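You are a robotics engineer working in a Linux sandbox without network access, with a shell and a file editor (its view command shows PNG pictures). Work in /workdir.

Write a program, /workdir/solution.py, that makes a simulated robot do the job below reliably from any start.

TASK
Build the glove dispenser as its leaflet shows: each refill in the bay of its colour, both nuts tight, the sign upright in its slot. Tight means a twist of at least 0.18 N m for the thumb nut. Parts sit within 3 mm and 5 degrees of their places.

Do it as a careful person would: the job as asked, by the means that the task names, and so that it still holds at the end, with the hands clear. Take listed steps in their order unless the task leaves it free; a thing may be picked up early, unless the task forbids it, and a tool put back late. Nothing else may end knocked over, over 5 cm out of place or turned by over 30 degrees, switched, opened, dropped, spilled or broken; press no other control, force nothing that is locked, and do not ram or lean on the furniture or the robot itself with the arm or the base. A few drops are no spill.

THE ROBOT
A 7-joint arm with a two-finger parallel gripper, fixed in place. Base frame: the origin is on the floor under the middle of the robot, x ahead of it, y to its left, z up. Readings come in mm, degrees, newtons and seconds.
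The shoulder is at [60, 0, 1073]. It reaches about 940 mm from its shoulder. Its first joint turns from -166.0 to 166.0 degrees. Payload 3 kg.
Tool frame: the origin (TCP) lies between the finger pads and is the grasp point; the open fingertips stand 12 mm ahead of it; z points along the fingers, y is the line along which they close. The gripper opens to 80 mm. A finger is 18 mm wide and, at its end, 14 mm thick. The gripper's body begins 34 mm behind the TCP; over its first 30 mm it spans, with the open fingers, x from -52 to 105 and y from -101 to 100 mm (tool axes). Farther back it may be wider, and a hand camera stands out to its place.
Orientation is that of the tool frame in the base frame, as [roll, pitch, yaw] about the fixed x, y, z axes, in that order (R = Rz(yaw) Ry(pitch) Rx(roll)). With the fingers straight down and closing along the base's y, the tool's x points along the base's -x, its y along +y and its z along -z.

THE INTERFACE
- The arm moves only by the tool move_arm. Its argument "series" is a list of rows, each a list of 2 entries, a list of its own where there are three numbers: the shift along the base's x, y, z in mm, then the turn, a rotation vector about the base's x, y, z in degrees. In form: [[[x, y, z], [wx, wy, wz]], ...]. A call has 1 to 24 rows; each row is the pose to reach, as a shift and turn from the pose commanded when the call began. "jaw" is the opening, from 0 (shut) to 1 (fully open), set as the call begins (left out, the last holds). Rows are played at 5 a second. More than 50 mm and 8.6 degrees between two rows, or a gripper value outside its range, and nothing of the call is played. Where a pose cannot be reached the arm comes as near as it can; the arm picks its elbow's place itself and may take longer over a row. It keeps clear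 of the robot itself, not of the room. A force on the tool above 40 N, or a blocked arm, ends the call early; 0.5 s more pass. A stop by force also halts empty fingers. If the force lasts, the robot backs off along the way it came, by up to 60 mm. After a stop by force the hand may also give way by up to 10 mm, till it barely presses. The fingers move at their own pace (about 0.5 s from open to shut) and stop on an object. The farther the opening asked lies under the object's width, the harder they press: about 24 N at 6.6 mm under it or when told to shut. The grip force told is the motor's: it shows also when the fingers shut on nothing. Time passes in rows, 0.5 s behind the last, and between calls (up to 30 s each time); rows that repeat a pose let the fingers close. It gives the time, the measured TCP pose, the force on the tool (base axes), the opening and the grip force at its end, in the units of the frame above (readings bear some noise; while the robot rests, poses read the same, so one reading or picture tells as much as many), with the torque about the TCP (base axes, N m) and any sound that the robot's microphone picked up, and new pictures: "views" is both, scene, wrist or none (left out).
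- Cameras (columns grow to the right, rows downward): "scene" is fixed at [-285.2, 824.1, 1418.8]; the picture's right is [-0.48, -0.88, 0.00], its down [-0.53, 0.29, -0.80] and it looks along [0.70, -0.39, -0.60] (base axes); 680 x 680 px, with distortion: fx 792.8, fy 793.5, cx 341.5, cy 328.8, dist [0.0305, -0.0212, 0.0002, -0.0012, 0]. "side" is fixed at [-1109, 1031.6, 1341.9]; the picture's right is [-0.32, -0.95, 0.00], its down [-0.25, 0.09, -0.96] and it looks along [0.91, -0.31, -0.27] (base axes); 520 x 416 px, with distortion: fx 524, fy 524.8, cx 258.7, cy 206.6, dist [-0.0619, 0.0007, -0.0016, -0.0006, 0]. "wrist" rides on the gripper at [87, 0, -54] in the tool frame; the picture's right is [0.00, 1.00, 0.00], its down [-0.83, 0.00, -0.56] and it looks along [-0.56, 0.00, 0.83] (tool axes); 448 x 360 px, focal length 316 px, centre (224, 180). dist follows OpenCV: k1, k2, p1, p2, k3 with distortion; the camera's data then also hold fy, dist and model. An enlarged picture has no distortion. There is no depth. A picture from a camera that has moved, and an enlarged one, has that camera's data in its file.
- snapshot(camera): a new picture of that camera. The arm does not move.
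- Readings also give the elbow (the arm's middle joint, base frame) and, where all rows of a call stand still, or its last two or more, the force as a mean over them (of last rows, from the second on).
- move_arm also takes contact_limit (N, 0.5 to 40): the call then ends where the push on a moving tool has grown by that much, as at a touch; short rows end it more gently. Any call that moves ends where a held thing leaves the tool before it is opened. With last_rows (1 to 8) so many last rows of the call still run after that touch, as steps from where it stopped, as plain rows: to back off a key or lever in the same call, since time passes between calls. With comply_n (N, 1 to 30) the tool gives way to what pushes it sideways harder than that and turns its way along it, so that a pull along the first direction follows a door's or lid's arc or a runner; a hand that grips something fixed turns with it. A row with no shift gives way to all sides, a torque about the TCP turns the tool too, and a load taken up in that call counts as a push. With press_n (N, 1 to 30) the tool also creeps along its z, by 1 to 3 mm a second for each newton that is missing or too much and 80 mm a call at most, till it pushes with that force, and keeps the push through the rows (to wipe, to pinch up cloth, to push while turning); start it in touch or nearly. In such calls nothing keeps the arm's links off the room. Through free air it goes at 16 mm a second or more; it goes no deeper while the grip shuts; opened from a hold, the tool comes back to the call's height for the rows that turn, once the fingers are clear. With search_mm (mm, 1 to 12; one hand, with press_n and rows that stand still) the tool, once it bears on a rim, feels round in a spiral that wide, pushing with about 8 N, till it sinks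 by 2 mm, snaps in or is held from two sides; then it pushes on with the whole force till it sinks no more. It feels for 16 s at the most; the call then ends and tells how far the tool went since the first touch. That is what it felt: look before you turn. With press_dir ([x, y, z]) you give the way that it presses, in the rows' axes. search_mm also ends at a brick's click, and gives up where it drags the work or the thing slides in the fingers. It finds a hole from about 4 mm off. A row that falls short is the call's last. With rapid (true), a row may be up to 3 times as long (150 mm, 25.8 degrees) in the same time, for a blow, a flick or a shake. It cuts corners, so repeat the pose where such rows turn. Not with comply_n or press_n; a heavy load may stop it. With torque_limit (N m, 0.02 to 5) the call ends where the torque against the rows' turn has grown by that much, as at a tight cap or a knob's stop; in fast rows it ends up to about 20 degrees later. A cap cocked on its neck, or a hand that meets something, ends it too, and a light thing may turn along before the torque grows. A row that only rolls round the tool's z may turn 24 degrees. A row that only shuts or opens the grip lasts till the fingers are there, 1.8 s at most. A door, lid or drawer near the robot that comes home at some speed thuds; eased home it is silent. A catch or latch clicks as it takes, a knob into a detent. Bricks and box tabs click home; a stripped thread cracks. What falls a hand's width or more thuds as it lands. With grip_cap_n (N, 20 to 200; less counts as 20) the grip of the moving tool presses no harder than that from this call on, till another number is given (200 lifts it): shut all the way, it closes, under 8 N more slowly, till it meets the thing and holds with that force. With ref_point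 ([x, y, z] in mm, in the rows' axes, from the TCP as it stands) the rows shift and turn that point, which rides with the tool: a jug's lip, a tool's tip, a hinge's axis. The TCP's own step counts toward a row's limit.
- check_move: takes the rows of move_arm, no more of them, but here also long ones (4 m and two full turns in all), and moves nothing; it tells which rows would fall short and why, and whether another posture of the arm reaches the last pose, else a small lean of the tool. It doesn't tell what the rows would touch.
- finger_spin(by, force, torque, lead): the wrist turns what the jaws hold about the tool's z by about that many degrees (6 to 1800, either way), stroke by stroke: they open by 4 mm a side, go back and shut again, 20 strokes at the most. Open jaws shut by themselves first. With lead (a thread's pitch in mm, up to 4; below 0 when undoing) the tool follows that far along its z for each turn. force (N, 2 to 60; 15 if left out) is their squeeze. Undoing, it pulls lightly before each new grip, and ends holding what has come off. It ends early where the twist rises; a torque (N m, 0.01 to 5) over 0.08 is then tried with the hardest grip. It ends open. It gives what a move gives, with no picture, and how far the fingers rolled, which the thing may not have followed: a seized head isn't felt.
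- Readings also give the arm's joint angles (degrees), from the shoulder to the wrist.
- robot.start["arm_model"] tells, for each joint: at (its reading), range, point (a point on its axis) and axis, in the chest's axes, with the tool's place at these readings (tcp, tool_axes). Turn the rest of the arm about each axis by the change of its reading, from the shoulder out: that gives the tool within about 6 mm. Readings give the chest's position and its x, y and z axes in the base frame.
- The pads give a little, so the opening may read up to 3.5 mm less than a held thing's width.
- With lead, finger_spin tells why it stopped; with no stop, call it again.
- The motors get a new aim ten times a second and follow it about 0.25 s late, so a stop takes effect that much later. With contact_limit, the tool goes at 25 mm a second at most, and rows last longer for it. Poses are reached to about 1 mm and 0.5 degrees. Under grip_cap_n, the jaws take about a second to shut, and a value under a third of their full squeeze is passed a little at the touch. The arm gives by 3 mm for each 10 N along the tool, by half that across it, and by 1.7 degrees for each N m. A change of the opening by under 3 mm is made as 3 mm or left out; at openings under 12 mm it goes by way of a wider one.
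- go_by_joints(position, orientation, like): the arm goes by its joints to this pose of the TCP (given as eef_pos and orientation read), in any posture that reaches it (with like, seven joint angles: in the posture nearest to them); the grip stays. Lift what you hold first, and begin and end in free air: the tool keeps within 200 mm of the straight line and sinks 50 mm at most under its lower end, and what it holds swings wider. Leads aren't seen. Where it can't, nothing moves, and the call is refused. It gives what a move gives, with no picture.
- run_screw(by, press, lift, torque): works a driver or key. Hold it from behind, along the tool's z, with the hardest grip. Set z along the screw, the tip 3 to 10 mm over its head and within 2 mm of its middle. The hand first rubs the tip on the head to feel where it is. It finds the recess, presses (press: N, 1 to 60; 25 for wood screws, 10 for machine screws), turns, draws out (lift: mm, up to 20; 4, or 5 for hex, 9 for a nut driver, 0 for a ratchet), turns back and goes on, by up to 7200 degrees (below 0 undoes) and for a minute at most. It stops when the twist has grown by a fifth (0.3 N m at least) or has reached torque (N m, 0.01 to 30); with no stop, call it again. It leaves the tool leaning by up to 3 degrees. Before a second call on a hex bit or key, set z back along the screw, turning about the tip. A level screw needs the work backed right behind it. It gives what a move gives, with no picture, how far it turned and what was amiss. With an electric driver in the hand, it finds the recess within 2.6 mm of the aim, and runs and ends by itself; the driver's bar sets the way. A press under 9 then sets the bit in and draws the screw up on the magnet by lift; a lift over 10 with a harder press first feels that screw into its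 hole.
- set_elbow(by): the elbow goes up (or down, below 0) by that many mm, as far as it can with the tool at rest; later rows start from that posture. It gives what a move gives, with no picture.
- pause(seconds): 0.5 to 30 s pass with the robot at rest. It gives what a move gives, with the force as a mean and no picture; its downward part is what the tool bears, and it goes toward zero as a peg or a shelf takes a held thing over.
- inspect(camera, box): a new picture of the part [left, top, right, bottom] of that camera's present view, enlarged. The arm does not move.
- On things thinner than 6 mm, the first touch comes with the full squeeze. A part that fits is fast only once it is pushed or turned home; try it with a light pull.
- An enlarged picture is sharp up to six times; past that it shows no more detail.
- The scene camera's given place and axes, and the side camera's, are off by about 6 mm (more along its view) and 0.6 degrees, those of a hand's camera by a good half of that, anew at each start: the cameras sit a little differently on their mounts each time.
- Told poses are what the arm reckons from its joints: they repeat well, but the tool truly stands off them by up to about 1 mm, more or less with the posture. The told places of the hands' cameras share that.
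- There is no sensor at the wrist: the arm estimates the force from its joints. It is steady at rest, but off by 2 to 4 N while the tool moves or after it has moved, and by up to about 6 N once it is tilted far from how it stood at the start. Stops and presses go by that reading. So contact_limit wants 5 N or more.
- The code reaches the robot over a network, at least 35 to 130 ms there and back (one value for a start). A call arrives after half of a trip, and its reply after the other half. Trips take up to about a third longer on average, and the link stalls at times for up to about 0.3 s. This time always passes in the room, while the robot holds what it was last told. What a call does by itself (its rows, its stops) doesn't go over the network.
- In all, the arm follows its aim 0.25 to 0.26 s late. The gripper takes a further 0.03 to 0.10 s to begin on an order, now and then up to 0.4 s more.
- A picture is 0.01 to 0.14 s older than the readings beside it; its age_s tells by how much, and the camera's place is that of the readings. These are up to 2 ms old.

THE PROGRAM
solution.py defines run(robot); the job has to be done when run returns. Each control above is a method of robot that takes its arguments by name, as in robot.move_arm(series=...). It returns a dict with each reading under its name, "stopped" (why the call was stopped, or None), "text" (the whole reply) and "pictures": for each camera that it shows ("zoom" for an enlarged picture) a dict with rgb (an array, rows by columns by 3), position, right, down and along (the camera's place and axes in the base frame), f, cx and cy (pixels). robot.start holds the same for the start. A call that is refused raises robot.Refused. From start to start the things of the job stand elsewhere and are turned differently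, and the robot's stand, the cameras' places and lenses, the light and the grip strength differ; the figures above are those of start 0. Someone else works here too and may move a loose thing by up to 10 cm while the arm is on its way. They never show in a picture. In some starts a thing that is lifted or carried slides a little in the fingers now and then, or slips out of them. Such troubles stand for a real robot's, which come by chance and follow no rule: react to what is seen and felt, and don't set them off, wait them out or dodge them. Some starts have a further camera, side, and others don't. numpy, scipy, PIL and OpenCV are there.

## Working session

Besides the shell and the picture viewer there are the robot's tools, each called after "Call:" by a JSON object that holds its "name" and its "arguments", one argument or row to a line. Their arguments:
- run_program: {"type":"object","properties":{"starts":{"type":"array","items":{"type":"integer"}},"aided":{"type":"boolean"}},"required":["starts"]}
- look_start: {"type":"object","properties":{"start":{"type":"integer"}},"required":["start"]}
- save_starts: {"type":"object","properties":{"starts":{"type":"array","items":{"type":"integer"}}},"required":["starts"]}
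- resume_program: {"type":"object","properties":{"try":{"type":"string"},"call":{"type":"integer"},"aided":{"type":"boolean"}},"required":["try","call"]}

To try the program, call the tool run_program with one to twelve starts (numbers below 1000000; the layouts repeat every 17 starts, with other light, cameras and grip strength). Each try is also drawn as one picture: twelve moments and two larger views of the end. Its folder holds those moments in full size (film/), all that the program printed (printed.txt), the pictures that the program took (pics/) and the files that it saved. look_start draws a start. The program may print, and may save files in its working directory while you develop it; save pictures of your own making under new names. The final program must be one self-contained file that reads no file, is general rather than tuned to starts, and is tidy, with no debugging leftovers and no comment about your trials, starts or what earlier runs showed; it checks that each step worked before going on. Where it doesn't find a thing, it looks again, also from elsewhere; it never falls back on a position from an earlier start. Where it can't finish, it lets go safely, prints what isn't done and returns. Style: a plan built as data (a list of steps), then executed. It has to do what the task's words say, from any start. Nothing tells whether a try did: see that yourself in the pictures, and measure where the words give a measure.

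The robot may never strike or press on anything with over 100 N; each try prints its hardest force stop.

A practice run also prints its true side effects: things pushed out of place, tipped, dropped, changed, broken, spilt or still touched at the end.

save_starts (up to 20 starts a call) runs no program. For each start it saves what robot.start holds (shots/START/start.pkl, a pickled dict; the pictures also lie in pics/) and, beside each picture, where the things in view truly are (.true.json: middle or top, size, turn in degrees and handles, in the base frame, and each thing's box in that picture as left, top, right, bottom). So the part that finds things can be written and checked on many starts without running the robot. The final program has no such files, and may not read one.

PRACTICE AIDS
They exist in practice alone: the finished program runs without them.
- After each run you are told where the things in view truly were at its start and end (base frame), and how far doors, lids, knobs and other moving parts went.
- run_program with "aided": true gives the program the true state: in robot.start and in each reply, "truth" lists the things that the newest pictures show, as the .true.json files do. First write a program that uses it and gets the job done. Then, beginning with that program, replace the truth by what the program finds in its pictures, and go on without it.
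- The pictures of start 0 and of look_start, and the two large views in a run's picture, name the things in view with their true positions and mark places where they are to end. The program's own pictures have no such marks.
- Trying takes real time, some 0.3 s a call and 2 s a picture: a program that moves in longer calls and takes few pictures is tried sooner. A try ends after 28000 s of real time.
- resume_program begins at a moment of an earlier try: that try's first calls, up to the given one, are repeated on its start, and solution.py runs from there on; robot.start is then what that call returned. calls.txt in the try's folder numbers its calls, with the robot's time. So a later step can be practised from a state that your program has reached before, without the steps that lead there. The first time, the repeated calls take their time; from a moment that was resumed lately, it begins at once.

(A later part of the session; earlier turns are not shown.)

View /workdir/runs/047_start136/film.png

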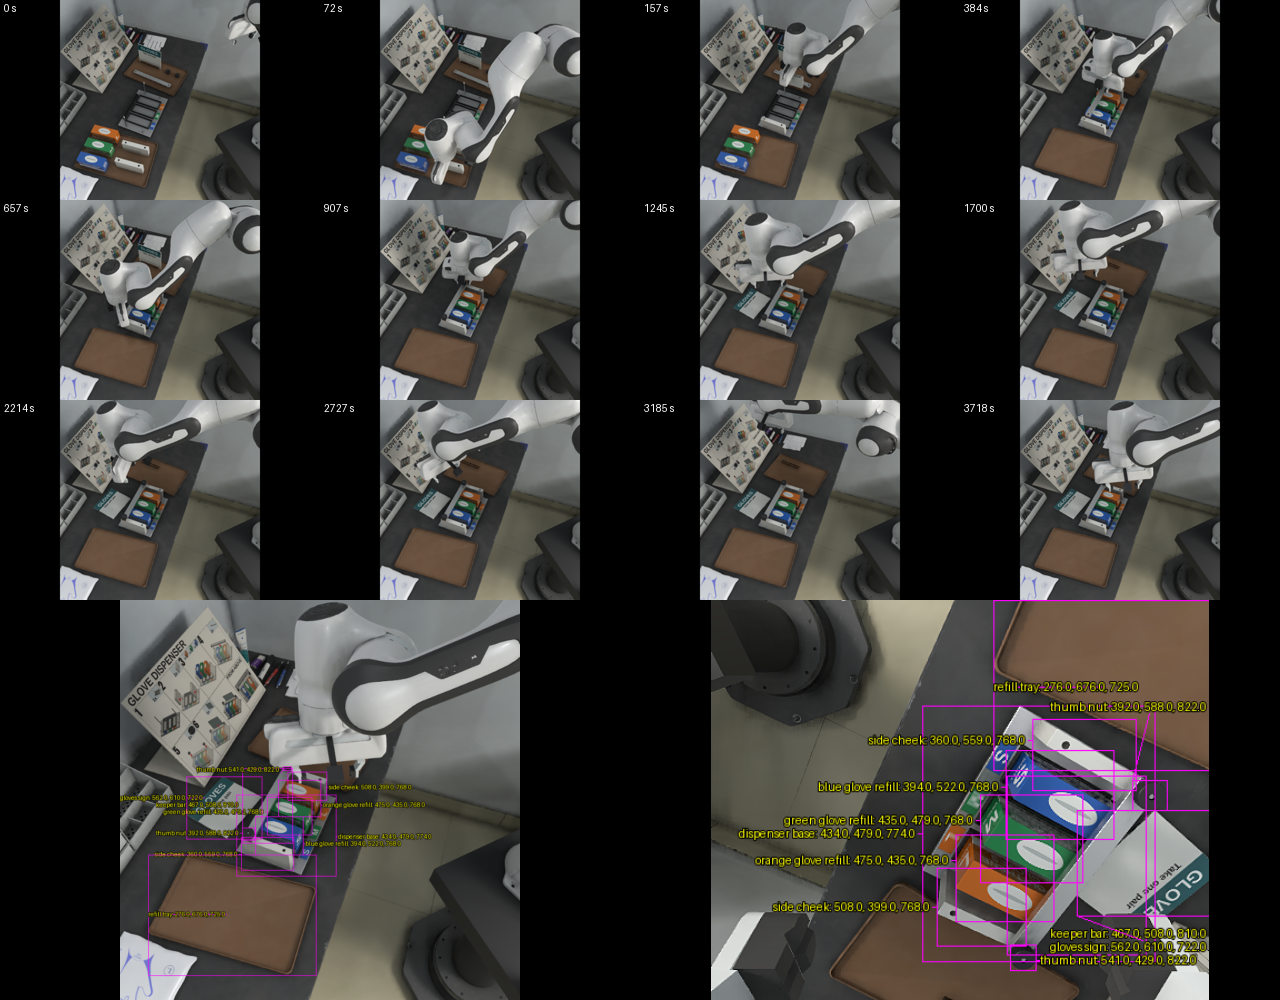

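```bash
cd /workdir; ls; ls dev dev/src; wc -l dev/src/*; cp -r dev/src dev/src_047; ls runs | tail -15
```

```text
dev
pics
runs
shots
solution.py
start0
v
dev:
build.py
cal009.pkl
dbg.py
draw.py
drops.py
e1.py
e_step.py
ed.py
ex1.py
ex2.py
ex_lib.py
fc.py
fm.py
ft1.py
ft2.py
ft3.py
gp.py
gp2.py
hist.py
inj.py
judge.py
lay.py
lg.sh
lg2.sh
meas.py
meas2.py
meas3.py
mkresume.py
mock1.py
mont.py
mv.py
names.py
off.py
ov.sh
probe.py
rect.py
seat2.py
seat3.py
seatstat.py
sf1.py
sg1.py
sg2.py
sg3.py
sgstat.py
slides.py
sol.py
sp1.py
sp2.py
sp3.py
sp4.py
src
src_022
src_024
src_025
src_026
src_027
src_028
src_031
src_031b
src_032
src_036
src_042
src_045
stat.py
t1.py
tq1.py
tq2.py
v1.py
v2.py
v3.py
v4.py
v5.py
v6.py
v7.py
v8.py
v9.py

dev/src:
a_geometry.py
b_shapes.py
c_vision.py
d_arm.py
e_kit.py
f_bench.py
g_build.py
h_plan.py
  141 dev/src/a_geometry.py
  210 dev/src/b_shapes.py
  316 dev/src/c_vision.py
  184 dev/src/d_arm.py
  125 dev/src/e_kit.py
  368 dev/src/f_bench.py
  621 dev/src/g_build.py
   58 dev/src/h_plan.py
 2023 total
046_start124
046_start125
046_start126
047_start127
047_start128
047_start129
047_start130
047_start131
047_start132
047_start133
047_start134
047_start135
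047_start136
047_start137
047_start138
```

```bash
cd /workdir; cat dev/src/a_geometry.py dev/src/b_shapes.py
```

```text
"""Build the glove dispenser: cheeks, refills, keeper bar, thumb nuts, sign.

Lengths are in mm and angles in degrees. A pose is a 4 x 4 matrix in the robot's base frame.
Things are found by fitting their edge models to pictures, chiefly those of the hand camera.
"""
import contextlib
import itertools
from dataclasses import dataclass, field

import cv2
import numpy as np
from scipy.optimize import least_squares
from scipy.spatial.transform import Rotation

X, Y, Z = np.eye(3)


class Trouble(Exception):
    """One attempt at a step has failed; the step may be tried again."""


class BadGrip(Trouble):
    """The part in the fingers has to be put down and taken anew."""


class BaseMoved(Trouble):
    """The base has to be looked for anew."""


# ---------------------------------------------------------------- geometry

def first(entry):
    return entry[0]


def shift(x=0.0, y=0.0, z=0.0):
    pose = np.eye(4)
    pose[:3, 3] = x, y, z
    return pose


def turn(axis, angle):
    pose = np.eye(4)
    pose[:3, :3] = Rotation.from_rotvec(np.asarray(axis, float) * angle, degrees=True).as_matrix()
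    return pose


def from_twist(twist):
    """The pose of a shift and a rotation vector, given as six numbers."""
    return shift(*twist[:3]) @ turn(twist[3:], 1.0)


def to_twist(pose):
    return np.r_[pose[:3, 3], Rotation.from_matrix(pose[:3, :3]).as_rotvec(degrees=True)]


def inverse(pose):
    result = np.eye(4)
    result[:3, :3] = pose[:3, :3].T
    result[:3, 3] = -pose[:3, :3].T @ pose[:3, 3]
    return result


def carry(pose, points):
    return np.asarray(points, float) @ pose[:3, :3].T + pose[:3, 3]


def unit(vectors):
    return vectors / (np.linalg.norm(vectors, axis=-1, keepdims=True) + 1e-12)


def wrap(angle):
    return (angle + 180.0) % 360.0 - 180.0


def bearing(vector):
    return float(np.degrees(np.arctan2(vector[1], vector[0])))


def difference(pose, goal):
    """Shift and turn, in base axes, that take a pose to a goal."""
    return np.r_[goal[:3, 3] - pose[:3, 3], to_twist(goal @ inverse(pose))[3:]]


def apart(pose, other):
    """Distance and angle between two poses."""
    step = difference(pose, other)
    return float(np.linalg.norm(step[:3])), float(np.linalg.norm(step[3:]))


def raised(pose, height):
    return shift(z=height) @ pose


def spun(pose, angle):
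    """A pose turned on the spot, clockwise as seen from above."""
    return shift(*pose[:3, 3]) @ turn(Z, -angle) @ shift(*-pose[:3, 3]) @ pose


def at_height(pose, height):
    return raised(pose, height - pose[2, 3])


def placed(boxes, pose):
    """Boxes, each a pose and half sizes, carried from a thing's own frame to where the thing is."""
    return [(pose @ place, half) for place, half in boxes]


def lowest(boxes):
    return min(pose[2, 3] - abs(pose[2, :3]) @ half for pose, half in boxes)


def highest(boxes):
    return max(pose[2, 3] + abs(pose[2, :3]) @ half for pose, half in boxes)


def tilt_of(pose):
    return float(np.degrees(np.arccos(min(1, pose[2, 2]))))


def level(pose):
    return shift(*pose[:3, 3]) @ turn(Z, bearing(pose[:3, 0]))


DOWN = turn(X, 180)


def hand_pose(position, heading, pitch=0.0):
    """Fingers down, the camera's side towards the heading; a positive pitch lowers the camera."""
    return shift(*position) @ turn(Z, heading) @ DOWN @ turn(Y, -pitch)


def backed_off(tool, distance):
    """The tool's pose moved as steeply up as it can go without a shift along its fingers' closing line."""
    return shift(*unit(Z - tool[:3, 1] * tool[2, 1]) * distance) @ tool


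def heading_of(tool):
    return bearing(np.cross(Z, tool[:3, 1]))


# ---------------------------------------------------------------- models of the kit and of the hand

OPENING = 80.0
FINGER_TIP = 12.0                       # how far the fingertips stand ahead of the TCP
PLATE = np.array([120.0, 87.0, 5.0])    # half sizes; the base's origin is the middle of the plate's top
PLATE_HEIGHT = 12.0
BAY_PITCH = 60.0
LABEL_Y = -75.0
STUD_X, STUD_Y, STUD_TOP = 109.0, 44.0, 97.0
SLOT_Y, SLOT_TOP = 74.5, 16.0
TRAY_FLOOR = 4.0
REFILL_COLOURS = ("blue", "green", "orange")
NONE = np.zeros(3)


class Shape:
    """Edges, colour spots and solid boxes of a thing, in its own frame."""

    def __init__(self, half=NONE, step=2.5):
        self.half = np.array(half, float)
        self.step = step
        self.curves = []
        self.posts = []     # upright cylinders (x, y, radius, bottom, top), seen by their outline
        self.spots = []     # (point, face normal, colour)
        self.solids = []    # (pose, half sizes)
        self._samples = None

    def curve(self, points, tangents, face, other, dark=NONE, rim=False):
        """An edge between two faces. dark points to its darker side; a rim shows only as an outline."""
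        columns = [np.broadcast_to(c, points.shape) for c in (points, unit(tangents), face, other, dark)]
        self.curves.append(np.column_stack(columns + [np.full((len(points), 2), (rim, len(self.curves)))]))

    def line(self, start, end, face, other, dark=NONE, rim=False):
        start, end = np.array(start, float), np.array(end, float)
        count = max(4, int(np.linalg.norm(end - start) / self.step))
        self.curve(np.linspace(start, end, count + 2)[1:-1], end - start, face, other, dark, rim)

    def ring(self, middle, radii, up, slopes=(0, 0), dark=0):
        """A level ellipse between two sloping faces; dark is 1 for a darker inside and -1 for a lighter one."""
        for quarter in range(4):
            angles = (quarter - 0.5 + (np.arange(7) + 0.5) / 7) * np.pi / 2
            out = np.column_stack([np.cos(angles), np.sin(angles), np.zeros(7)])
            scale = np.r_[np.broadcast_to(radii, 2), 0]
            faces = [up * np.cos(slope) + out * np.sin(slope) for slope in np.radians(slopes)]
            self.curve(middle + out * scale, np.cross(Z, out) * scale, *faces, -dark * out)

    def sides(self, middle, half_x, half_y):
        """The sides of a level rectangle, as start, end and outward direction."""
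        for out, along in ((X * half_x, Y * half_y), (Y * half_y, X * half_x)):
            for sign in (1, -1):
                yield middle + sign * out - along, middle + sign * out + along, unit(sign * out)

    def block(self, middle, half, outline=True):
        self.solids.append((shift(*middle), np.array(half, float)))
        if not outline:
            return
        for up in (Z, -Z):
            for start, end, out in self.sides(middle + up * half[2], half[0], half[1]):
                self.line(start, end, up, out)
        for a, b in itertools.product((1, -1), repeat=2):
            self.line(middle + half * [a, b, -1], middle + half * [a, b, 1], a * X, b * Y)

    def fence(self, middle, inner, outer, height):
        """A black wall round a rectangle on the plate."""
        for start, end, out in self.sides(middle, *outer):
            self.line(start, end, out, out, dark=Z)
            self.line(start + Z * height, end + Z * height, Z, out, dark=-Z - out, rim=True)
        for start, end, out in self.sides(middle, *inner):
            self.line(start, end, -out, -out, dark=Z)
            self.line(start + Z * height, end + Z * height, Z, -out, dark=out - Z, rim=True)
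            thick = (np.r_[outer, 0] - np.r_[inner, 0]) * abs(out) / 2
            self.block((start + end + Z * height) / 2 + thick * out,
                       np.r_[outer, 0] * (1 - abs(out)) + thick + Z * height / 2, outline=False)

    def paint(self, colour, face, xs, ys, zs):
        self.spots += [(np.array(point, float), face, colour) for point in itertools.product(xs, ys, zs)]

    def add(self, other, pose):
        """Take in the edges and solids of another shape that stands upright at a pose."""
        for rows in other.curves:
            directions = (rows[:, 3:15].reshape(-1, 4, 3) @ pose[:3, :3].T).transpose(1, 0, 2)
            self.curve(carry(pose, rows[:, :3]), *directions, rim=rows[0, 15])
        self.solids += placed(other.solids, pose)

    def samples(self):
        if self._samples is None:
            self._samples = np.vstack(self.curves)
        return self._samples

    def edges_from(self, eye):
        """Points, tangents, dark sides and curve numbers of the edges that face an eye, and what must be in view
        for each to show: the point itself or, for a rim, the bit of the plate behind it."""
        rows = self.samples()
        sight = unit(eye - rows[:, :3])
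        face, other, rim = (rows[:, 6:9] * sight).sum(1), (rows[:, 9:12] * sight).sum(1), rows[:, 15] > 0
        behind = rows[:, :3] - sight * (rim * rows[:, 2] / np.maximum(sight[:, 2], 0.05))[:, None]
        outlined = (face > 0) & (other <= 0.02) & np.all(abs(behind[:, :2]) < self.half[:2], axis=1)
        found = [np.column_stack([rows[:, :6], rows[:, 12:15], behind, rows[:, 16]])[
            np.where(rim, outlined, np.maximum(face, other) > 0.02)]]
        for number, (x, y, radius, bottom, top) in enumerate(self.posts):
            towards = (eye - [x, y, 0]) * [1, 1, 0]
            sine = radius / max(np.linalg.norm(towards), 1e-6)
            for side in (0, 1) if sine < 0.5 else ():
                out = unit(towards) * sine + np.cross(Z, unit(towards)) * np.sqrt(1 - sine ** 2) * (2 * side - 1)
                line = np.linspace([x, y, bottom], [x, y, top], max(5, int((top - bottom) / self.step))) + out * radius
                found.append([np.r_[point, Z, NONE, point, len(self.curves) + 2 * number + side] for point in line])
        found = np.vstack(found)
        return found[:, :3], found[:, 3:6], found[:, 6:9], found[:, 12].astype(int), found[:, 9:12]


def base_shape(colours):
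    shape = Shape(PLATE, step=4.0)
    shape.block(-Z * PLATE[2], PLATE, outline=False)
    for start, end, out in shape.sides(NONE, PLATE[0] - 0.2, PLATE[1] - 0.2):
        shape.line(start, end, Z, out)
    for x, colour in zip((-BAY_PITCH, 0, BAY_PITCH), colours):
        shape.fence(X * x, (21, 59), (24.5, 62.5), 9.6)
        for start, end, _ in shape.sides(np.array([x, LABEL_Y, 0.8]), 20.1, 9.55):
            shape.line(start, end, Z, Z)
        shape.paint(colour, Z, (x - 15, x + 15), (LABEL_Y - 5, LABEL_Y, LABEL_Y + 5), (0.8,))
    shape.fence(Y * SLOT_Y, (75.5, 2.25), (79.6, 6.25), SLOT_TOP - 1.6)
    for x in (-STUD_X, STUD_X):
        shape.posts += [(x, STUD_Y, 3.0, 4, 78), (x, STUD_Y, 3.0, 85, 94), (x, -STUD_Y, 3.0, 2, 10)]
        shape.ring(np.array([x, STUD_Y, STUD_TOP]), 2.0, Z)
        shape.block([x, STUD_Y, STUD_TOP / 2], [2.1, 2.1, STUD_TOP / 2], outline=False)
    return shape


def drilled_shape(half, hole_y, colour):
    shape = Shape(half)
    shape.block(NONE, shape.half)
    for sign in (1, -1):
        for y in (hole_y, -hole_y):
            shape.ring(np.array([0, y, sign * half[2]]), 3.8, sign * Z, dark=1)
        shape.paint(colour, sign * Z, (-half[0] / 2, half[0] / 2), np.linspace(-0.8, 0.8, 7) * hole_y, (sign * half[2],))
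        shape.paint(colour, sign * X, (sign * half[0],), np.linspace(-0.8, 0.8, 4) * half[1], (-half[2] / 2, half[2] / 2))
        shape.paint(colour, sign * Y, (0,), (sign * half[1],), (-half[2] / 2, 0, half[2] / 2))
    return shape


def refill_shape(colour):
    shape = Shape((20, 58, 36))
    shape.block(NONE, shape.half)
    shape.ring(Z * 36.0, (13.8, 28.1), Z, dark=-1)
    shape.paint(colour, Z, (-14, 0, 14), (-52, -38, 38, 52), (36,))
    shape.paint("white", Z, (-8, 8), (-10, 0, 10), (36,))
    shape.paint(colour, -Z, (-14, 0, 14), (-52, -20, 20, 52), (-36,))
    for sign in (1, -1):
        shape.paint(colour, sign * X, (sign * 20,), (-54, 54), (8, 14, 20))
        shape.paint(colour, sign * X, (sign * 20,), (-30, 0, 30), (32,))
        shape.paint(colour, sign * Y, (-17, 17), (sign * 58,), (-30, 0, 30))
    return shape


def nut_shape():
    shape = Shape((13, 13, 7.5))
    shape.block(Z * 1.9, np.array([9, 9, 5.6]), outline=False)
    shape.posts.append((0, 0, 13.2, -2, 6))
    for up, height in ((Z, 7.5), (-Z, -3.75)):
        shape.ring(Z * height - up * 0.6, 13.0, up, (45, 90))
        shape.ring(Z * height, 12.4, up, (0, 45))
        shape.ring(up * 7.5, 3.37, up, dark=1)
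        shape.paint("black", up, (-6, 6), (-6, 0, 6), (height,))
    return shape


def sign_shape():
    shape = Shape((2, 75, 67.5))
    shape.block(NONE, shape.half, outline=False)
    shape.paint("white", Z, (0,), np.linspace(-70, 70, 8), (67.5,))
    for start, end, out in shape.sides(Z * 67.5, 2, 75):
        shape.line(start, end, Z, out, dark=out)
    for face in (X, -X):
        shape.line(face * 2 + [0, -75, 27], face * 2 + [0, 75, 27], face, face, dark=Z)
        shape.paint("teal", face, (2 * face[0],), (-70, -64, -58, 58, 64, 70), (38, 47, 56))
        for end in (Y, -Y):
            corner = face * 2 + end * 75 - Z * 67.5
            shape.line(corner, corner + Z * 135, face, end)
            shape.line(corner, corner - end * 12, face, -Z)
    for end in (Y, -Y):
        shape.line(end * 75 - Z * 67.5 - X * 2, end * 75 - Z * 67.5 + X * 2, end, -Z)
    return shape


def finger_shape(gap):
    """The borders between the black pads and the white fingers, in the tool's frame."""
    shape = Shape(step=1.0)
    for side in (1, -1):
        corner = np.array([8.75, side * (gap / 2 + 9.0), -5.5])
        shape.line(corner + Z, corner + Z * 14, X, X, dark=-side * Y)
        shape.line(corner - side * Y * 1.5, corner - side * Y * 7.5, X, X)
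    return shape


def finger_boxes(gap):
    sections = ((-9, FINGER_TIP, 9, 14.5), (-16, -9, 10, 19), (-23, -16, 10.5, 23.5), (-37, -23, 10.5, 26.5))
    return [(shift(0, side * (gap + thick) / 2, (back + front) / 2), np.array([wide, thick / 2, (front - back) / 2]))
            for back, front, wide, thick in sections for side in (1, -1)]


def body_boxes():
    """The gripper's body, the cameras and the wrist, as boxes in the tool's frame."""
    spans = (((-21, 21), (-102, 102), (-130, -35)), ((-53, -21), (-18, 18), (-85, -43)),
             ((72, 106), (-15, 15), (-80, -34)), ((21, 80), (-8, 8), (-105, -66)),
             ((-27, 27), (-92, 92), (-165, -106)), ((-38, 38), (-58, 0), (-165, -102)))
    boxes = [(shift(*np.mean(span, 1)), np.ptp(span, axis=1) / 2) for span in spans]
    wrist = [(turn(Z, angle) @ shift(z=-181), np.array([45.0, 18.6, 79.0])) for angle in (0, 45, 90, 135)]
    return boxes + wrist
```

```bash
cd /workdir; cat dev/src/c_vision.py dev/src/d_arm.py
```

```text
# ---------------------------------------------------------------- pictures

HUES = {"orange": (25, 22), "green": (140, 28), "teal": (182, 24), "blue": (222, 24)}


class Picture:
    """An undistorted picture, with its camera's pose and the boxes of the fingers in it."""

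    def __init__(self, data, mount=np.eye(4), fingers=()):
        self.told = shift(*data["position"])
        self.told[:3, :3] = Rotation.from_matrix(np.array([data["right"], data["down"], data["along"]]).T).as_matrix()
        self.camera = self.told @ mount
        self.focus, self.middle = data["f"], np.array([data["cx"], data["cy"]]) - 0.5
        self.size = np.array(data["rgb"].shape[1::-1])
        self.fingers = list(fingers)
        self.image = cv2.GaussianBlur(data["rgb"].astype(np.float32), (0, 0), 0.7)
        self.grain = max(0.5, float(np.median(np.abs(self.image[1:] - self.image[:-1]))))
        self._colours = {}

    @property
    def eye(self):
        return self.camera[:3, 3]

    def project(self, points):
        """Pixels and depths of points."""
        local = carry(inverse(self.camera), points)
        depth = np.maximum(local[..., 2], 1e-3)
        return self.middle + self.focus * local[..., :2] / depth[..., None], depth

    def ray(self, pixel):
        return self.camera[:3, :3] @ np.r_[(pixel - self.middle) / self.focus, 1]

    def shows(self, points, boxes=()):
        """Which points lie within the picture and behind none of the boxes or fingers."""
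        pixels, depth = self.project(points)
        free = (depth > 10) & np.all((pixels > 3) & (pixels < self.size - 4), axis=1)
        for pose, half in list(boxes) + self.fingers:
            back = inverse(pose)
            start = carry(back, points)
            way = unit(carry(back, self.eye) - start) + 1e-9
            low, high = (0.1 - half - start) / way, (half - 0.1 - start) / way
            leave = np.maximum(low, high).min(1)
            free &= (leave < np.minimum(low, high).max(1)) | (leave < 0.5)
        return free

    def read(self, layer, pixels):
        pixels = np.atleast_2d(pixels).astype(np.float32)
        pixels = pixels[None] if pixels.ndim == 2 else pixels
        return cv2.remap(layer, pixels, None, cv2.INTER_LINEAR, borderMode=cv2.BORDER_REPLICATE)

    def colour(self, name):
        """How well each pixel has the named colour, from 0 to 1."""
        if not self._colours:
            soft = cv2.GaussianBlur(self.image, (0, 0), 0.8) + 3
            tint = (soft / soft.mean(2, keepdims=True))[::4, ::4].reshape(-1, 3)
            greyish = tint[np.ptp(tint, axis=1) < 0.3]
            cast = np.median(greyish, 0) if len(greyish) > 0.08 * len(tint) else np.ones(3)
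            hue, purity, value = cv2.split(cv2.cvtColor((soft / cast).astype(np.float32), cv2.COLOR_RGB2HSV))
            usual = np.median(value)
            for colour, (middle, spread) in HUES.items():
                least = 0.62 if colour == "orange" else 0.3
                akin = ramp(abs(wrap(hue - middle)), spread + 6, spread - 6)
                self._colours[colour] = akin * ramp(purity, least, least + 0.12)
            self._colours["grey"] = ramp(purity, 0.36, 0.22)
            self._colours["white"] = self._colours["grey"] * ramp(value, min(0.7 * usual, 35), min(1.5 * usual, 70))
            self._colours["black"] = ramp(purity, 0.42, 0.27) * ramp(value, 2.2 * usual, 1.5 * usual)
        return self._colours[name]


def ramp(values, low, high):
    return np.clip((values - low) / (high - low), 0, 1).astype(np.float32)


def boxes_of(shape, pose):
    return placed(shape.solids, pose)


# ---------------------------------------------------------------- fitting a shape to pictures

RADII = (4, 2.5, 1.5, 0.9, 0.6)     # how far round its edges a shape's image is sought, pass by pass


@dataclass
class Fit:
    pose: np.ndarray
    support: float = 0.0        # share of the visible edges that the pictures bear out
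    colour: float = 0.0         # share of the visible spots that have the right colour
    seen: float = 0.0           # share of the edges facing the camera that are in view
    information: np.ndarray = field(default_factory=lambda: np.eye(6) * 1e-6)

    @property
    def score(self):
        return self.support + 0.5 * self.colour


class Matches:
    """For the visible edge points of a posed shape, the nearest strong edge in a picture."""

    def __init__(self, picture, shape, pose, boxes, radius, doubt=np.eye(6) * 9):
        local, tangents, dark, curves, probes = shape.edges_from(carry(inverse(pose), picture.eye))
        points = carry(pose, local)
        pixels, depth = picture.project(points)
        along = picture.project(carry(pose, local + tangents * 0.1))[0] - pixels
        stretch = np.linalg.norm(along, axis=1) * 10
        keep = picture.shows(carry(pose, probes), list(boxes) + boxes_of(shape, pose))
        keep &= stretch * depth > 0.15 * picture.focus
        self.picture, self.seen = picture, keep.mean() if len(keep) else 0.0
        self.local, self.count = local[keep], int(keep.sum())
        if not self.count:
            return
        pixels, along, curves = pixels[keep], unit(along[keep]), curves[keep]
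        self.normal = along[:, ::-1] * [-1, 1]
        self.scale = picture.focus / depth[keep]
        darker = np.sign(((picture.project(carry(pose, local + dark * 0.1))[0][keep] - pixels) * self.normal).sum(1))
        possible = 2.5 * np.linalg.norm(self.sensitivity(pose)[1] @ doubt, axis=1) + 0.3 * self.scale
        self.window = np.clip(np.minimum(radius * self.scale, possible), 1.6, 60)
        offset, strength = self.search(pixels, along, darker)
        self.target = pixels + offset[:, None] * self.normal
        self.firmness = ramp(strength, 1.5 * picture.grain, 5 * picture.grain)
        self.share = np.minimum(1, 4 / np.bincount(curves)[curves])
        self.length = np.sqrt(self.share) * np.minimum(1, stretch[keep] / self.scale)
        self.near = abs(offset) < np.maximum(0.9, 0.5 * self.scale)

    def search(self, pixels, along, darker):
        steps = np.arange(-np.ceil(self.window.max()) - 1, np.ceil(self.window.max()) + 1.1, 0.5)
        line = pixels[:, None] + steps[None, :, None] * self.normal[:, None]
        profile = sum(self.picture.read(self.picture.image, line + k * along[:, None]) for k in (-1.3, 0, 1.3)) / 3
        slope = profile[:, 2:] - profile[:, :-2]
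        strength = np.where(darker[:, None] * slope.sum(2) > 0, 0, np.sqrt((slope ** 2).mean(2)))
        before, here, after = strength[:, :-2], strength[:, 1:-1], strength[:, 2:]
        distance = steps[2:-2] / self.window[:, None]
        peaks = (here >= before) & (here > after) & (abs(distance) <= 1)
        best = np.arange(len(pixels)), np.argmax(peaks * np.sqrt(here) * np.exp(-0.5 * distance ** 2), axis=1)
        bend = np.minimum(before[best] - 2 * here[best] + after[best], -1e-6)
        offset = steps[2:-2][best[1]] + np.clip(0.25 * (before[best] - after[best]) / bend, -0.5, 0.5)
        return offset, here[best] * peaks[best]

    def sensitivity(self, pose):
        """The points' pixels, and how they move across their edges with a shift and a turn of the thing."""
        points = carry(pose, self.local)
        pixels, depth = self.picture.project(points)
        inward = -((pixels - self.picture.middle) * self.normal).sum(1)
        gradient = np.column_stack([self.normal * self.picture.focus, inward]) / depth[:, None]
        gradient = gradient @ self.picture.camera[:3, :3].T
        return pixels, np.hstack([gradient, np.cross(points - pose[:3, 3], gradient) * np.pi / 180])

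    def equations(self, pose):
        """Weighted Jacobian and residuals."""
        pixels, jacobian = self.sensitivity(pose)
        residual = ((pixels - self.target) * self.normal).sum(1)
        robust = 1 / (1 + (residual / (0.3 * self.window)) ** 2) ** 2
        weight = np.sqrt(robust * self.firmness * self.share) / np.hypot(0.45, 0.15 * self.scale)
        return jacobian * weight[:, None], residual * weight


def colour_agreement(picture, shape, pose, boxes):
    points = carry(pose, np.reshape([spot[0] for spot in shape.spots], (-1, 3)))
    faces = np.reshape([spot[1] for spot in shape.spots], (-1, 3)) @ pose[:3, :3].T
    names = np.array([spot[2] for spot in shape.spots])
    shown = picture.shows(points, list(boxes) + boxes_of(shape, pose))
    shown &= (unit(picture.eye - points) * faces).sum(1) > 0.33
    votes = [picture.read(picture.colour(name), picture.project(points[shown & (names == name)])[0]).mean()
             for name in set(names[shown])]
    return float(np.mean(votes)) if votes else 0.5


def fit_shape(pictures, shape, guess, slack, boxes=(), radii=RADII, axes=np.eye(3)):
    """Refine a pose. slack is how far it may leave the guess, in shifts and turns along the axes."""
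    pose = guess.copy()
    prior = np.kron(np.eye(2), axes.T) / np.array(slack, float)[:, None]
    for radius in radii:
        matches = [m for m in (Matches(p, shape, pose, boxes, radius, np.linalg.inv(prior)) for p in pictures) if m.count]
        if sum(m.count for m in matches) < 12:
            return Fit(guess)
        for _ in range(3):
            rows = [m.equations(pose) for m in matches] + [(prior, prior @ difference(guess, pose))]
            jacobian, residual = np.vstack([r[0] for r in rows]), np.concatenate([r[1] for r in rows])
            information = jacobian.T @ jacobian
            step = -np.linalg.solve(information, jacobian.T @ residual)
            position = pose[:3, 3] + step[:3]
            pose = turn(step[3:], 1.0) @ pose
            pose[:3, 3] = position
    support = sum((m.length * m.near * m.firmness).sum() for m in matches) / sum(m.length.sum() for m in matches)
    return Fit(pose, float(support), colour_agreement(pictures[0], shape, pose, boxes),
               max(m.seen for m in matches), information)


def best_fit(pictures, shape, guesses, slack, boxes, enough, radii=RADII, axes=np.eye(3)):
    """The best fit from several guesses, the first being the likeliest; ends at one that is borne out well enough."""
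    best = fit_shape(pictures, shape, guesses[0], slack, boxes, [radius for radius in radii if radius <= 1.5], axes)
    for guess in guesses:
        fit = fit_shape(pictures, shape, guess, slack, boxes, radii, axes)
        if fit.support > best.support + (0.02 if apart(fit.pose, best.pose)[0] > 1 else -0.02):
            best = fit
        if best.support > enough:
            break
    return best


def near(pose, step):
    """A pose and its neighbours on the table."""
    return [pose @ shift(x, y) for x, y in itertools.product((0, step, -step), repeat=2)]


# ---------------------------------------------------------------- searching a picture

def colour_patches(picture, colour, bridge):
    """Middles and areas of a colour's patches on a level plane 1 mm under the eye; small gaps are bridged."""
    mask = (picture.colour(colour) > 0.4).astype(np.uint8)
    count, groups = cv2.connectedComponents(cv2.dilate(mask, np.ones((bridge, bridge))))
    for number in range(1, count):
        hull = cv2.convexHull(cv2.findNonZero(mask * (groups == number)))[:, 0]
        rays = np.array([picture.ray(pixel) for pixel in hull])
        if cv2.contourArea(hull) > 15 and rays[:, 2].max() < -0.1:
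            moments = cv2.moments((rays[:, :2] / -rays[:, 2:] * 1000).astype(np.float32))
            yield colour, np.array([moments["m10"], moments["m01"]]) / moments["m00"] / 1000, moments["m00"] / 1e6


def label_rows(picture):
    """Guesses of the base's pose and of its bays' colours, from three coloured labels in a row."""
    guesses = []
    for bridge in (31, 21, 13, 7, 3):
        for trio in itertools.product(*(colour_patches(picture, colour, bridge) for colour in REFILL_COLOURS)):
            for left, middle, right in itertools.permutations(trio):
                drop = 2 * BAY_PITCH / max(np.linalg.norm(right[1] - left[1]), 1e-6)
                if (drop < 1500 and np.linalg.norm(left[1] + right[1] - 2 * middle[1]) * drop < 16
                        and all(150 < patch[2] * drop ** 2 < 1200 for patch in trio)):
                    row = picture.eye + np.r_[(left[1] + middle[1] + right[1]) / 3, -1] * drop
                    pose = shift(*row) @ turn(Z, bearing(right[1] - left[1])) @ shift(0, -LABEL_Y, -0.8)
                    if all(apart(pose, other)[0] > 5 for other, _ in guesses):
                        guesses.append((pose, (left[0], middle[0], right[0])))
    return guesses


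class TopView:
    """A picture laid flat on level planes over a square of the table, as layers of edges and colours."""

    def __init__(self, picture, middle, half, cell):
        self.picture, self.cell = picture, cell
        steps = np.arange(-half, half + cell, cell)
        self.grid = np.dstack(np.meshgrid(middle[0] + steps, middle[1] + steps))
        self.layers = {}

    def layer(self, height, name):
        if (height, name) not in self.layers:
            pixels, depth = self.picture.project(np.dstack([self.grid, np.full(self.grid.shape[:2], height)]))
            inside = ((depth > 10) & np.all((pixels > 1) & (pixels < self.picture.size - 2), axis=2)).astype(np.float32)
            pixels = np.clip(pixels, -1, 2000)
            if name == "edges":
                blur = max(0.3, 0.45 * self.cell * self.picture.focus / max(self.picture.eye[2] - height, 50))
                flat = np.sqrt(self.picture.read(cv2.GaussianBlur(self.picture.image, (0, 0), blur), pixels))
                gx, gy = cv2.Sobel(flat, -1, 1, 0), cv2.Sobel(flat, -1, 0, 1)
                power = (gx ** 2 + gy ** 2).mean(2) + 4.0
                layers = [(gx ** 2 - gy ** 2).mean(2) / power, 2 * (gx * gy).mean(2) / power,
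                          gx.mean(2) / np.sqrt(power), gy.mean(2) / np.sqrt(power)]
            else:
                layers = [self.picture.read(self.picture.colour(name), pixels)]
            self.layers[height, name] = [layer * inside for layer in layers]
        return self.layers[height, name]

    def scores(self, terms, angle, margin):
        """The sum of the terms with the thing turned by an angle, for each place of its origin."""
        spin = turn(Z, angle)
        size = len(self.grid) - 2 * margin
        total = np.zeros((size, size), np.float32)
        for point, name, normal, signed, weight in terms:
            column, row = np.rint(carry(spin, point)[:2] / self.cell).astype(int) + margin
            nx, ny = spin[:2, :2] @ normal[:2]
            gains = (1,) if name != "edges" else (0, 0, nx, ny) if signed else (nx * nx - ny * ny, 2 * nx * ny)
            for gain, layer in zip(gains, self.layer(2 * round(point[2] / 2), name)):
                if gain:
                    total += layer[row:row + size, column:column + size] * np.float32(gain * weight)
        return total


def search_terms(shape, rest, cell):
    """What shows from above of a thing at rest: (point, layer, edge normal, whether signed, weight)."""
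    rows, up = shape.samples(), rest[2, :3]
    upward = 0.75 * abs(up).max()
    rows = rows[np.maximum(rows[:, 6:9] @ up, rows[:, 9:12] @ up) > upward]
    curves = [rows[rows[:, 16] == number] for number in np.unique(rows[:, 16])]
    terms = []
    for curve in curves:
        count = int(np.clip(np.linalg.norm(curve[-1, :3] - curve[0, :3]) / (3 * cell) + 1, 2, 12))
        for row in curve[((np.arange(count) + 0.5) * len(curve) / count).astype(int)]:
            normal = unit(np.cross(Z, rest[:3, :3] @ row[3:6]))
            darker = np.sign(normal @ rest[:3, :3] @ row[12:15])
            terms.append([carry(rest, row[:3]), "edges", normal * (-darker or 1), bool(darker), count ** -0.5])
    total = sum(term[4] for term in terms)
    terms = [term[:4] + [term[4] / total] for term in terms]
    spots = [spot for spot in shape.spots if spot[1] @ up > upward or (spot[2] == "teal" and spot[1] @ up > -0.5)]
    return terms + [[carry(rest, point), colour, NONE, False, 0.8 / len(spots)] for point, _, colour in spots]


def search_picture(picture, shape, rests, middle, reach, period, count):
    """The likeliest poses within reach of the middle, for a thing that rests as in one of the given poses."""
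    extent = max(np.linalg.norm((abs(rest[:3, :3]) @ shape.half)[:2]) for rest in rests)
    cell = 1.5 if extent < 30 else 2.5
    margin = int(extent / cell) + 2
    view = TopView(picture, middle, reach + margin * cell, cell)
    angles = np.linspace(0, period, max(1, int(np.radians(period) * extent / (2.2 * cell))), endpoint=False)
    found = []
    for rest in rests:
        terms = search_terms(shape, rest, cell)
        best, best_angle = -np.inf, 0
        for angle in angles:
            scores = view.scores(terms, angle, margin)
            best, best_angle = np.maximum(best, scores), np.where(scores > best, angle, best_angle)
        for _ in range(count):
            row, column = np.unravel_index(np.argmax(best), best.shape)
            pose = shift(*view.grid[row + margin, column + margin]) @ turn(Z, best_angle[row, column]) @ rest
            found.append((best[row, column], pose))
            cv2.circle(best, (int(column), int(row)), int(14 / cell), 0, -1)
    return [pose for score, pose in sorted(found, key=first, reverse=True) if score >= 0.55]


# ---------------------------------------------------------------- the arm

def rows_of(steps):
    """Rows for the robot. Each turn is told so that it runs on from the one before, also past a half turn."""
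    rows, before = [], NONE
    for step in steps:
        before = min(step[3:], step[3:] - 360 * unit(step[3:]), key=lambda spin: np.linalg.norm(spin - before))
        rows.append([np.round(step[:3], 1).tolist(), np.round(before, 1).tolist()])
    return rows


class Arm:
    """Absolute moves, on top of the robot's relative rows."""

    def __init__(self, robot):
        self.robot = robot
        self.note(robot.start)
        model = robot.start["arm_model"]
        shoulder, elbow, wrist = (np.array(model["point"][k]) for k in (1, 3, 5))
        lever = np.array(model["tcp"]) - wrist
        self.shoulder = np.array(robot.start["chest position"]) + shoulder
        self.span = np.linalg.norm(elbow - shoulder) + np.linalg.norm(wrist - elbow)
        self.wrist_back = lever @ np.array(model["tool_axes"])[:, 2]
        self.wrist_side = np.sqrt(lever @ lever - self.wrist_back ** 2)
        self.roll_range = model["range"][6]

    def note(self, reply):
        self.reply = reply
        self.pose = shift(*reply["eef_pos"])
        self.pose[:3, :3] = Rotation.from_euler("xyz", reply["orientation"], degrees=True).as_matrix()
        self.gap = reply["finger_gap"]
        self.force = np.array(reply["contact_force"])
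        self.joints = reply["joint angles"]
        return reply["stopped"]

    def ask(self, control, **arguments):
        try:
            return getattr(self.robot, control)(**arguments)
        except self.robot.Refused as refusal:
            raise Trouble(f"the robot refused: {refusal}") from refusal

    def rest(self):
        """Wait until the arm stands still."""
        for _ in range(6):
            before = self.pose
            self.note(self.ask("pause", seconds=0.5))
            distance, angle = apart(before, self.pose)
            if distance < 0.3 and angle < 0.2:
                return

    def azimuth(self, point):
        return bearing(point - self.shoulder)

    def posture(self, tool):
        """Reach to spare and the last joint's angle for a tool pose, with the elbow up."""
        arm = carry(inverse(tool), self.shoulder) + Z * self.wrist_back
        spare = self.span - np.hypot(np.hypot(arm[0], arm[1]) - self.wrist_side, arm[2])
        middle = np.mean(self.roll_range)
        return spare, wrap(-bearing(arm) - middle) + middle

    def strain(self, tool):
        """Zero for a pose that is easy to reach, above 10 for one that is out of reach."""
        spare, roll = self.posture(tool)
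        margin = min(roll - self.roll_range[0], self.roll_range[1] - roll)
        return (max(0, 1 - spare / 35) ** 2 + max(0, 1 - margin / 45) ** 2) * 3 + 10 * (spare < 3 or margin < 8)

    def path(self, start, goal, step, swing):
        """Poses along the straight line, rolling the way round that the last joint allows, and kept within reach."""
        about = heading_of(goal) - heading_of(start)
        roll = self.posture(start)[1]
        if start is self.pose:
            roll = self.joints[6] + wrap(roll - self.joints[6])
        wanted = wrap(self.azimuth(goal[:3, 3]) - self.azimuth(start[:3, 3])) - self.posture(goal)[1] + roll
        about = wanted + wrap(about - wanted) if abs(wrap(about)) > 20 else wrap(about)
        rest = difference(start, turn(Z, -about) @ goal)[3:]
        travel = goal[:3, 3] - start[:3, 3]
        count = int(max(1, np.ceil(np.linalg.norm(travel) / step),
                        np.ceil(np.hypot(about, np.linalg.norm(rest)) / swing)))
        poses, spare = [], min(self.posture(start)[0], self.posture(goal)[0], 15)
        for share in np.arange(1, count + 1) / count:
            pose = turn(Z, about * share) @ turn(rest, share) @ start
            pose[:3, 3] = start[:3, 3] + travel * share
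            inward = unit((self.shoulder - pose[:3, 3]) * [1, 1, 0])
            poses.append(shift(*inward * 1.1 * max(0, spare - self.posture(pose)[0])) @ pose)
        return poses

    def reaches(self, goals):
        """Whether the arm could go through these poses, one after the other."""
        poses = [pose for leg in zip([self.pose] + goals, goals) for pose in self.path(*leg, 400, 70)]
        with contextlib.suppress(Trouble):
            reply = self.ask("check_move", series=rows_of(difference(self.pose, pose) for pose in poses))
            return not reply.get("would fall short", "").startswith("row")
        return False

    def play(self, steps, **options):
        """Play rows of shifts and turns. Gives the reason of a stop, or None."""
        return self.note(self.ask("move_arm", series=rows_of(steps), **options))

    def move(self, goal, step=40.0, swing=7.5, **options):
        """Move straight to the goal and make sure of being there."""
        poses, origin = self.path(self.pose, goal, step, swing), self.pose
        for start in range(0, len(poses), 22):
            stretch = poses[start:start + 22]
            stop = self.play([difference(origin, pose) for pose in stretch + stretch[-1:]], **options)
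            origin = stretch[-1]
            distance, angle = apart(self.pose, origin)
            if stop or distance > 8 or angle > 4:
                raise Trouble(stop or "the arm fell short")

    def settle(self, goal, point):
        """Close in on the goal's orientation, then on the place of the given point, as well as the arm resolves them."""
        held = carry(inverse(goal), point)
        self.creep(lambda: np.r_[NONE, difference(self.pose, goal)[3:]], 0.27)
        self.creep(lambda: np.r_[(point - carry(self.pose, held)) * [1, 1, 0], NONE], 0.45)

    def creep(self, error, enough):
        """The arm answers in steps, so ask for a part of the error at a time and keep the best of the answers."""
        asked, answers = np.zeros(6), []
        for _ in range(6):
            answers.append((np.linalg.norm(error()), asked))
            if answers[-1][0] < enough:
                return
            step = error() * (1.0 if answers[-1][0] > 4 * enough else 0.6)
            asked = asked + step
            self.nudge(step)
        best = min(answers, key=first)
        if best[0] < np.linalg.norm(error()) - 0.2 * enough:
            self.nudge(best[1] - asked)

    def nudge(self, step):
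        if stop := self.play([step, step]):
            raise Trouble(stop)

    def slide(self, distance, step, up=Z, **options):
        """Go straight up, or down if the distance is below zero. Gives the reason of a stop, or None."""
        count = int(np.clip(np.ceil(abs(distance) / step), 1, 24))
        return self.play([np.r_[up * distance * (k + 1) / count, NONE] for k in range(count)], **options)

    def unwind(self):
        """Roll the hand until its last joint has ample room for half a turn clockwise."""
        angle = np.clip(self.joints[6], self.roll_range[0] + 60, self.roll_range[1] - 220) - self.joints[6]
        if abs(angle) > 3:
            self.move(spun(self.pose, angle), swing=8.2)

    @property
    def wound_up(self):
        """Whether the shoulder's joints have crept round against each other, so that one may soon meet its end."""
        return abs(self.joints[0] - self.azimuth(self.pose[:3, 3])) > 85

    def unwind_shoulder(self):
        """Rise, and go by the joints to the posture of the start, a little higher up."""
        start = self.robot.start
        position = (np.array(start["eef_pos"]) + Z * 60).tolist()
        self.slide(position[2] - self.pose[2, 3], 25)
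        self.note(self.ask("go_by_joints", position=position, orientation=start["orientation"],
                           like=start["joint angles"]))

    def set_jaws(self, gap):
        """A stop by force halts the fingers, so they are then told once more."""
        for _ in range(2):
            if not self.play([np.zeros(6)] * 2, jaw=float(np.clip(gap / OPENING, 0, 1))):
                return


def clearance(boxes, others):
    """The least distance between two sets of boxes, as their widest gap along a face's or two edges' normal."""
    if not others:
        return 30.0
    (axes, middle, half), (other_axes, other_middle, other_half) = (
        (np.array([pose[:3, :3].T for pose, _ in group]), np.array([pose[:3, 3] for pose, _ in group]),
         np.array([half for _, half in group])) for group in (boxes, others))
    between = other_middle[None] - middle[:, None]
    reach = np.linalg.norm(half, axis=1)[:, None] + np.linalg.norm(other_half, axis=1)[None]
    a, b = np.nonzero(np.linalg.norm(between, axis=2) < reach + 30)
    if not len(a):
        return 30.0
    crossed = np.cross(axes[a][:, :, None], other_axes[b][:, None]).reshape(-1, 9, 3)
    normals = unit(np.concatenate([axes[a], other_axes[b], crossed], axis=1))
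    gaps = (abs(normals @ between[a, b][..., None]) - abs(normals @ axes[a].transpose(0, 2, 1)) @ half[a][..., None]
            - abs(normals @ other_axes[b].transpose(0, 2, 1)) @ other_half[b][..., None])[..., 0]
    gaps[np.linalg.norm(normals, axis=2) < 0.9] = -np.inf
    return float(min(30.0, gaps.max(1).min()))
```

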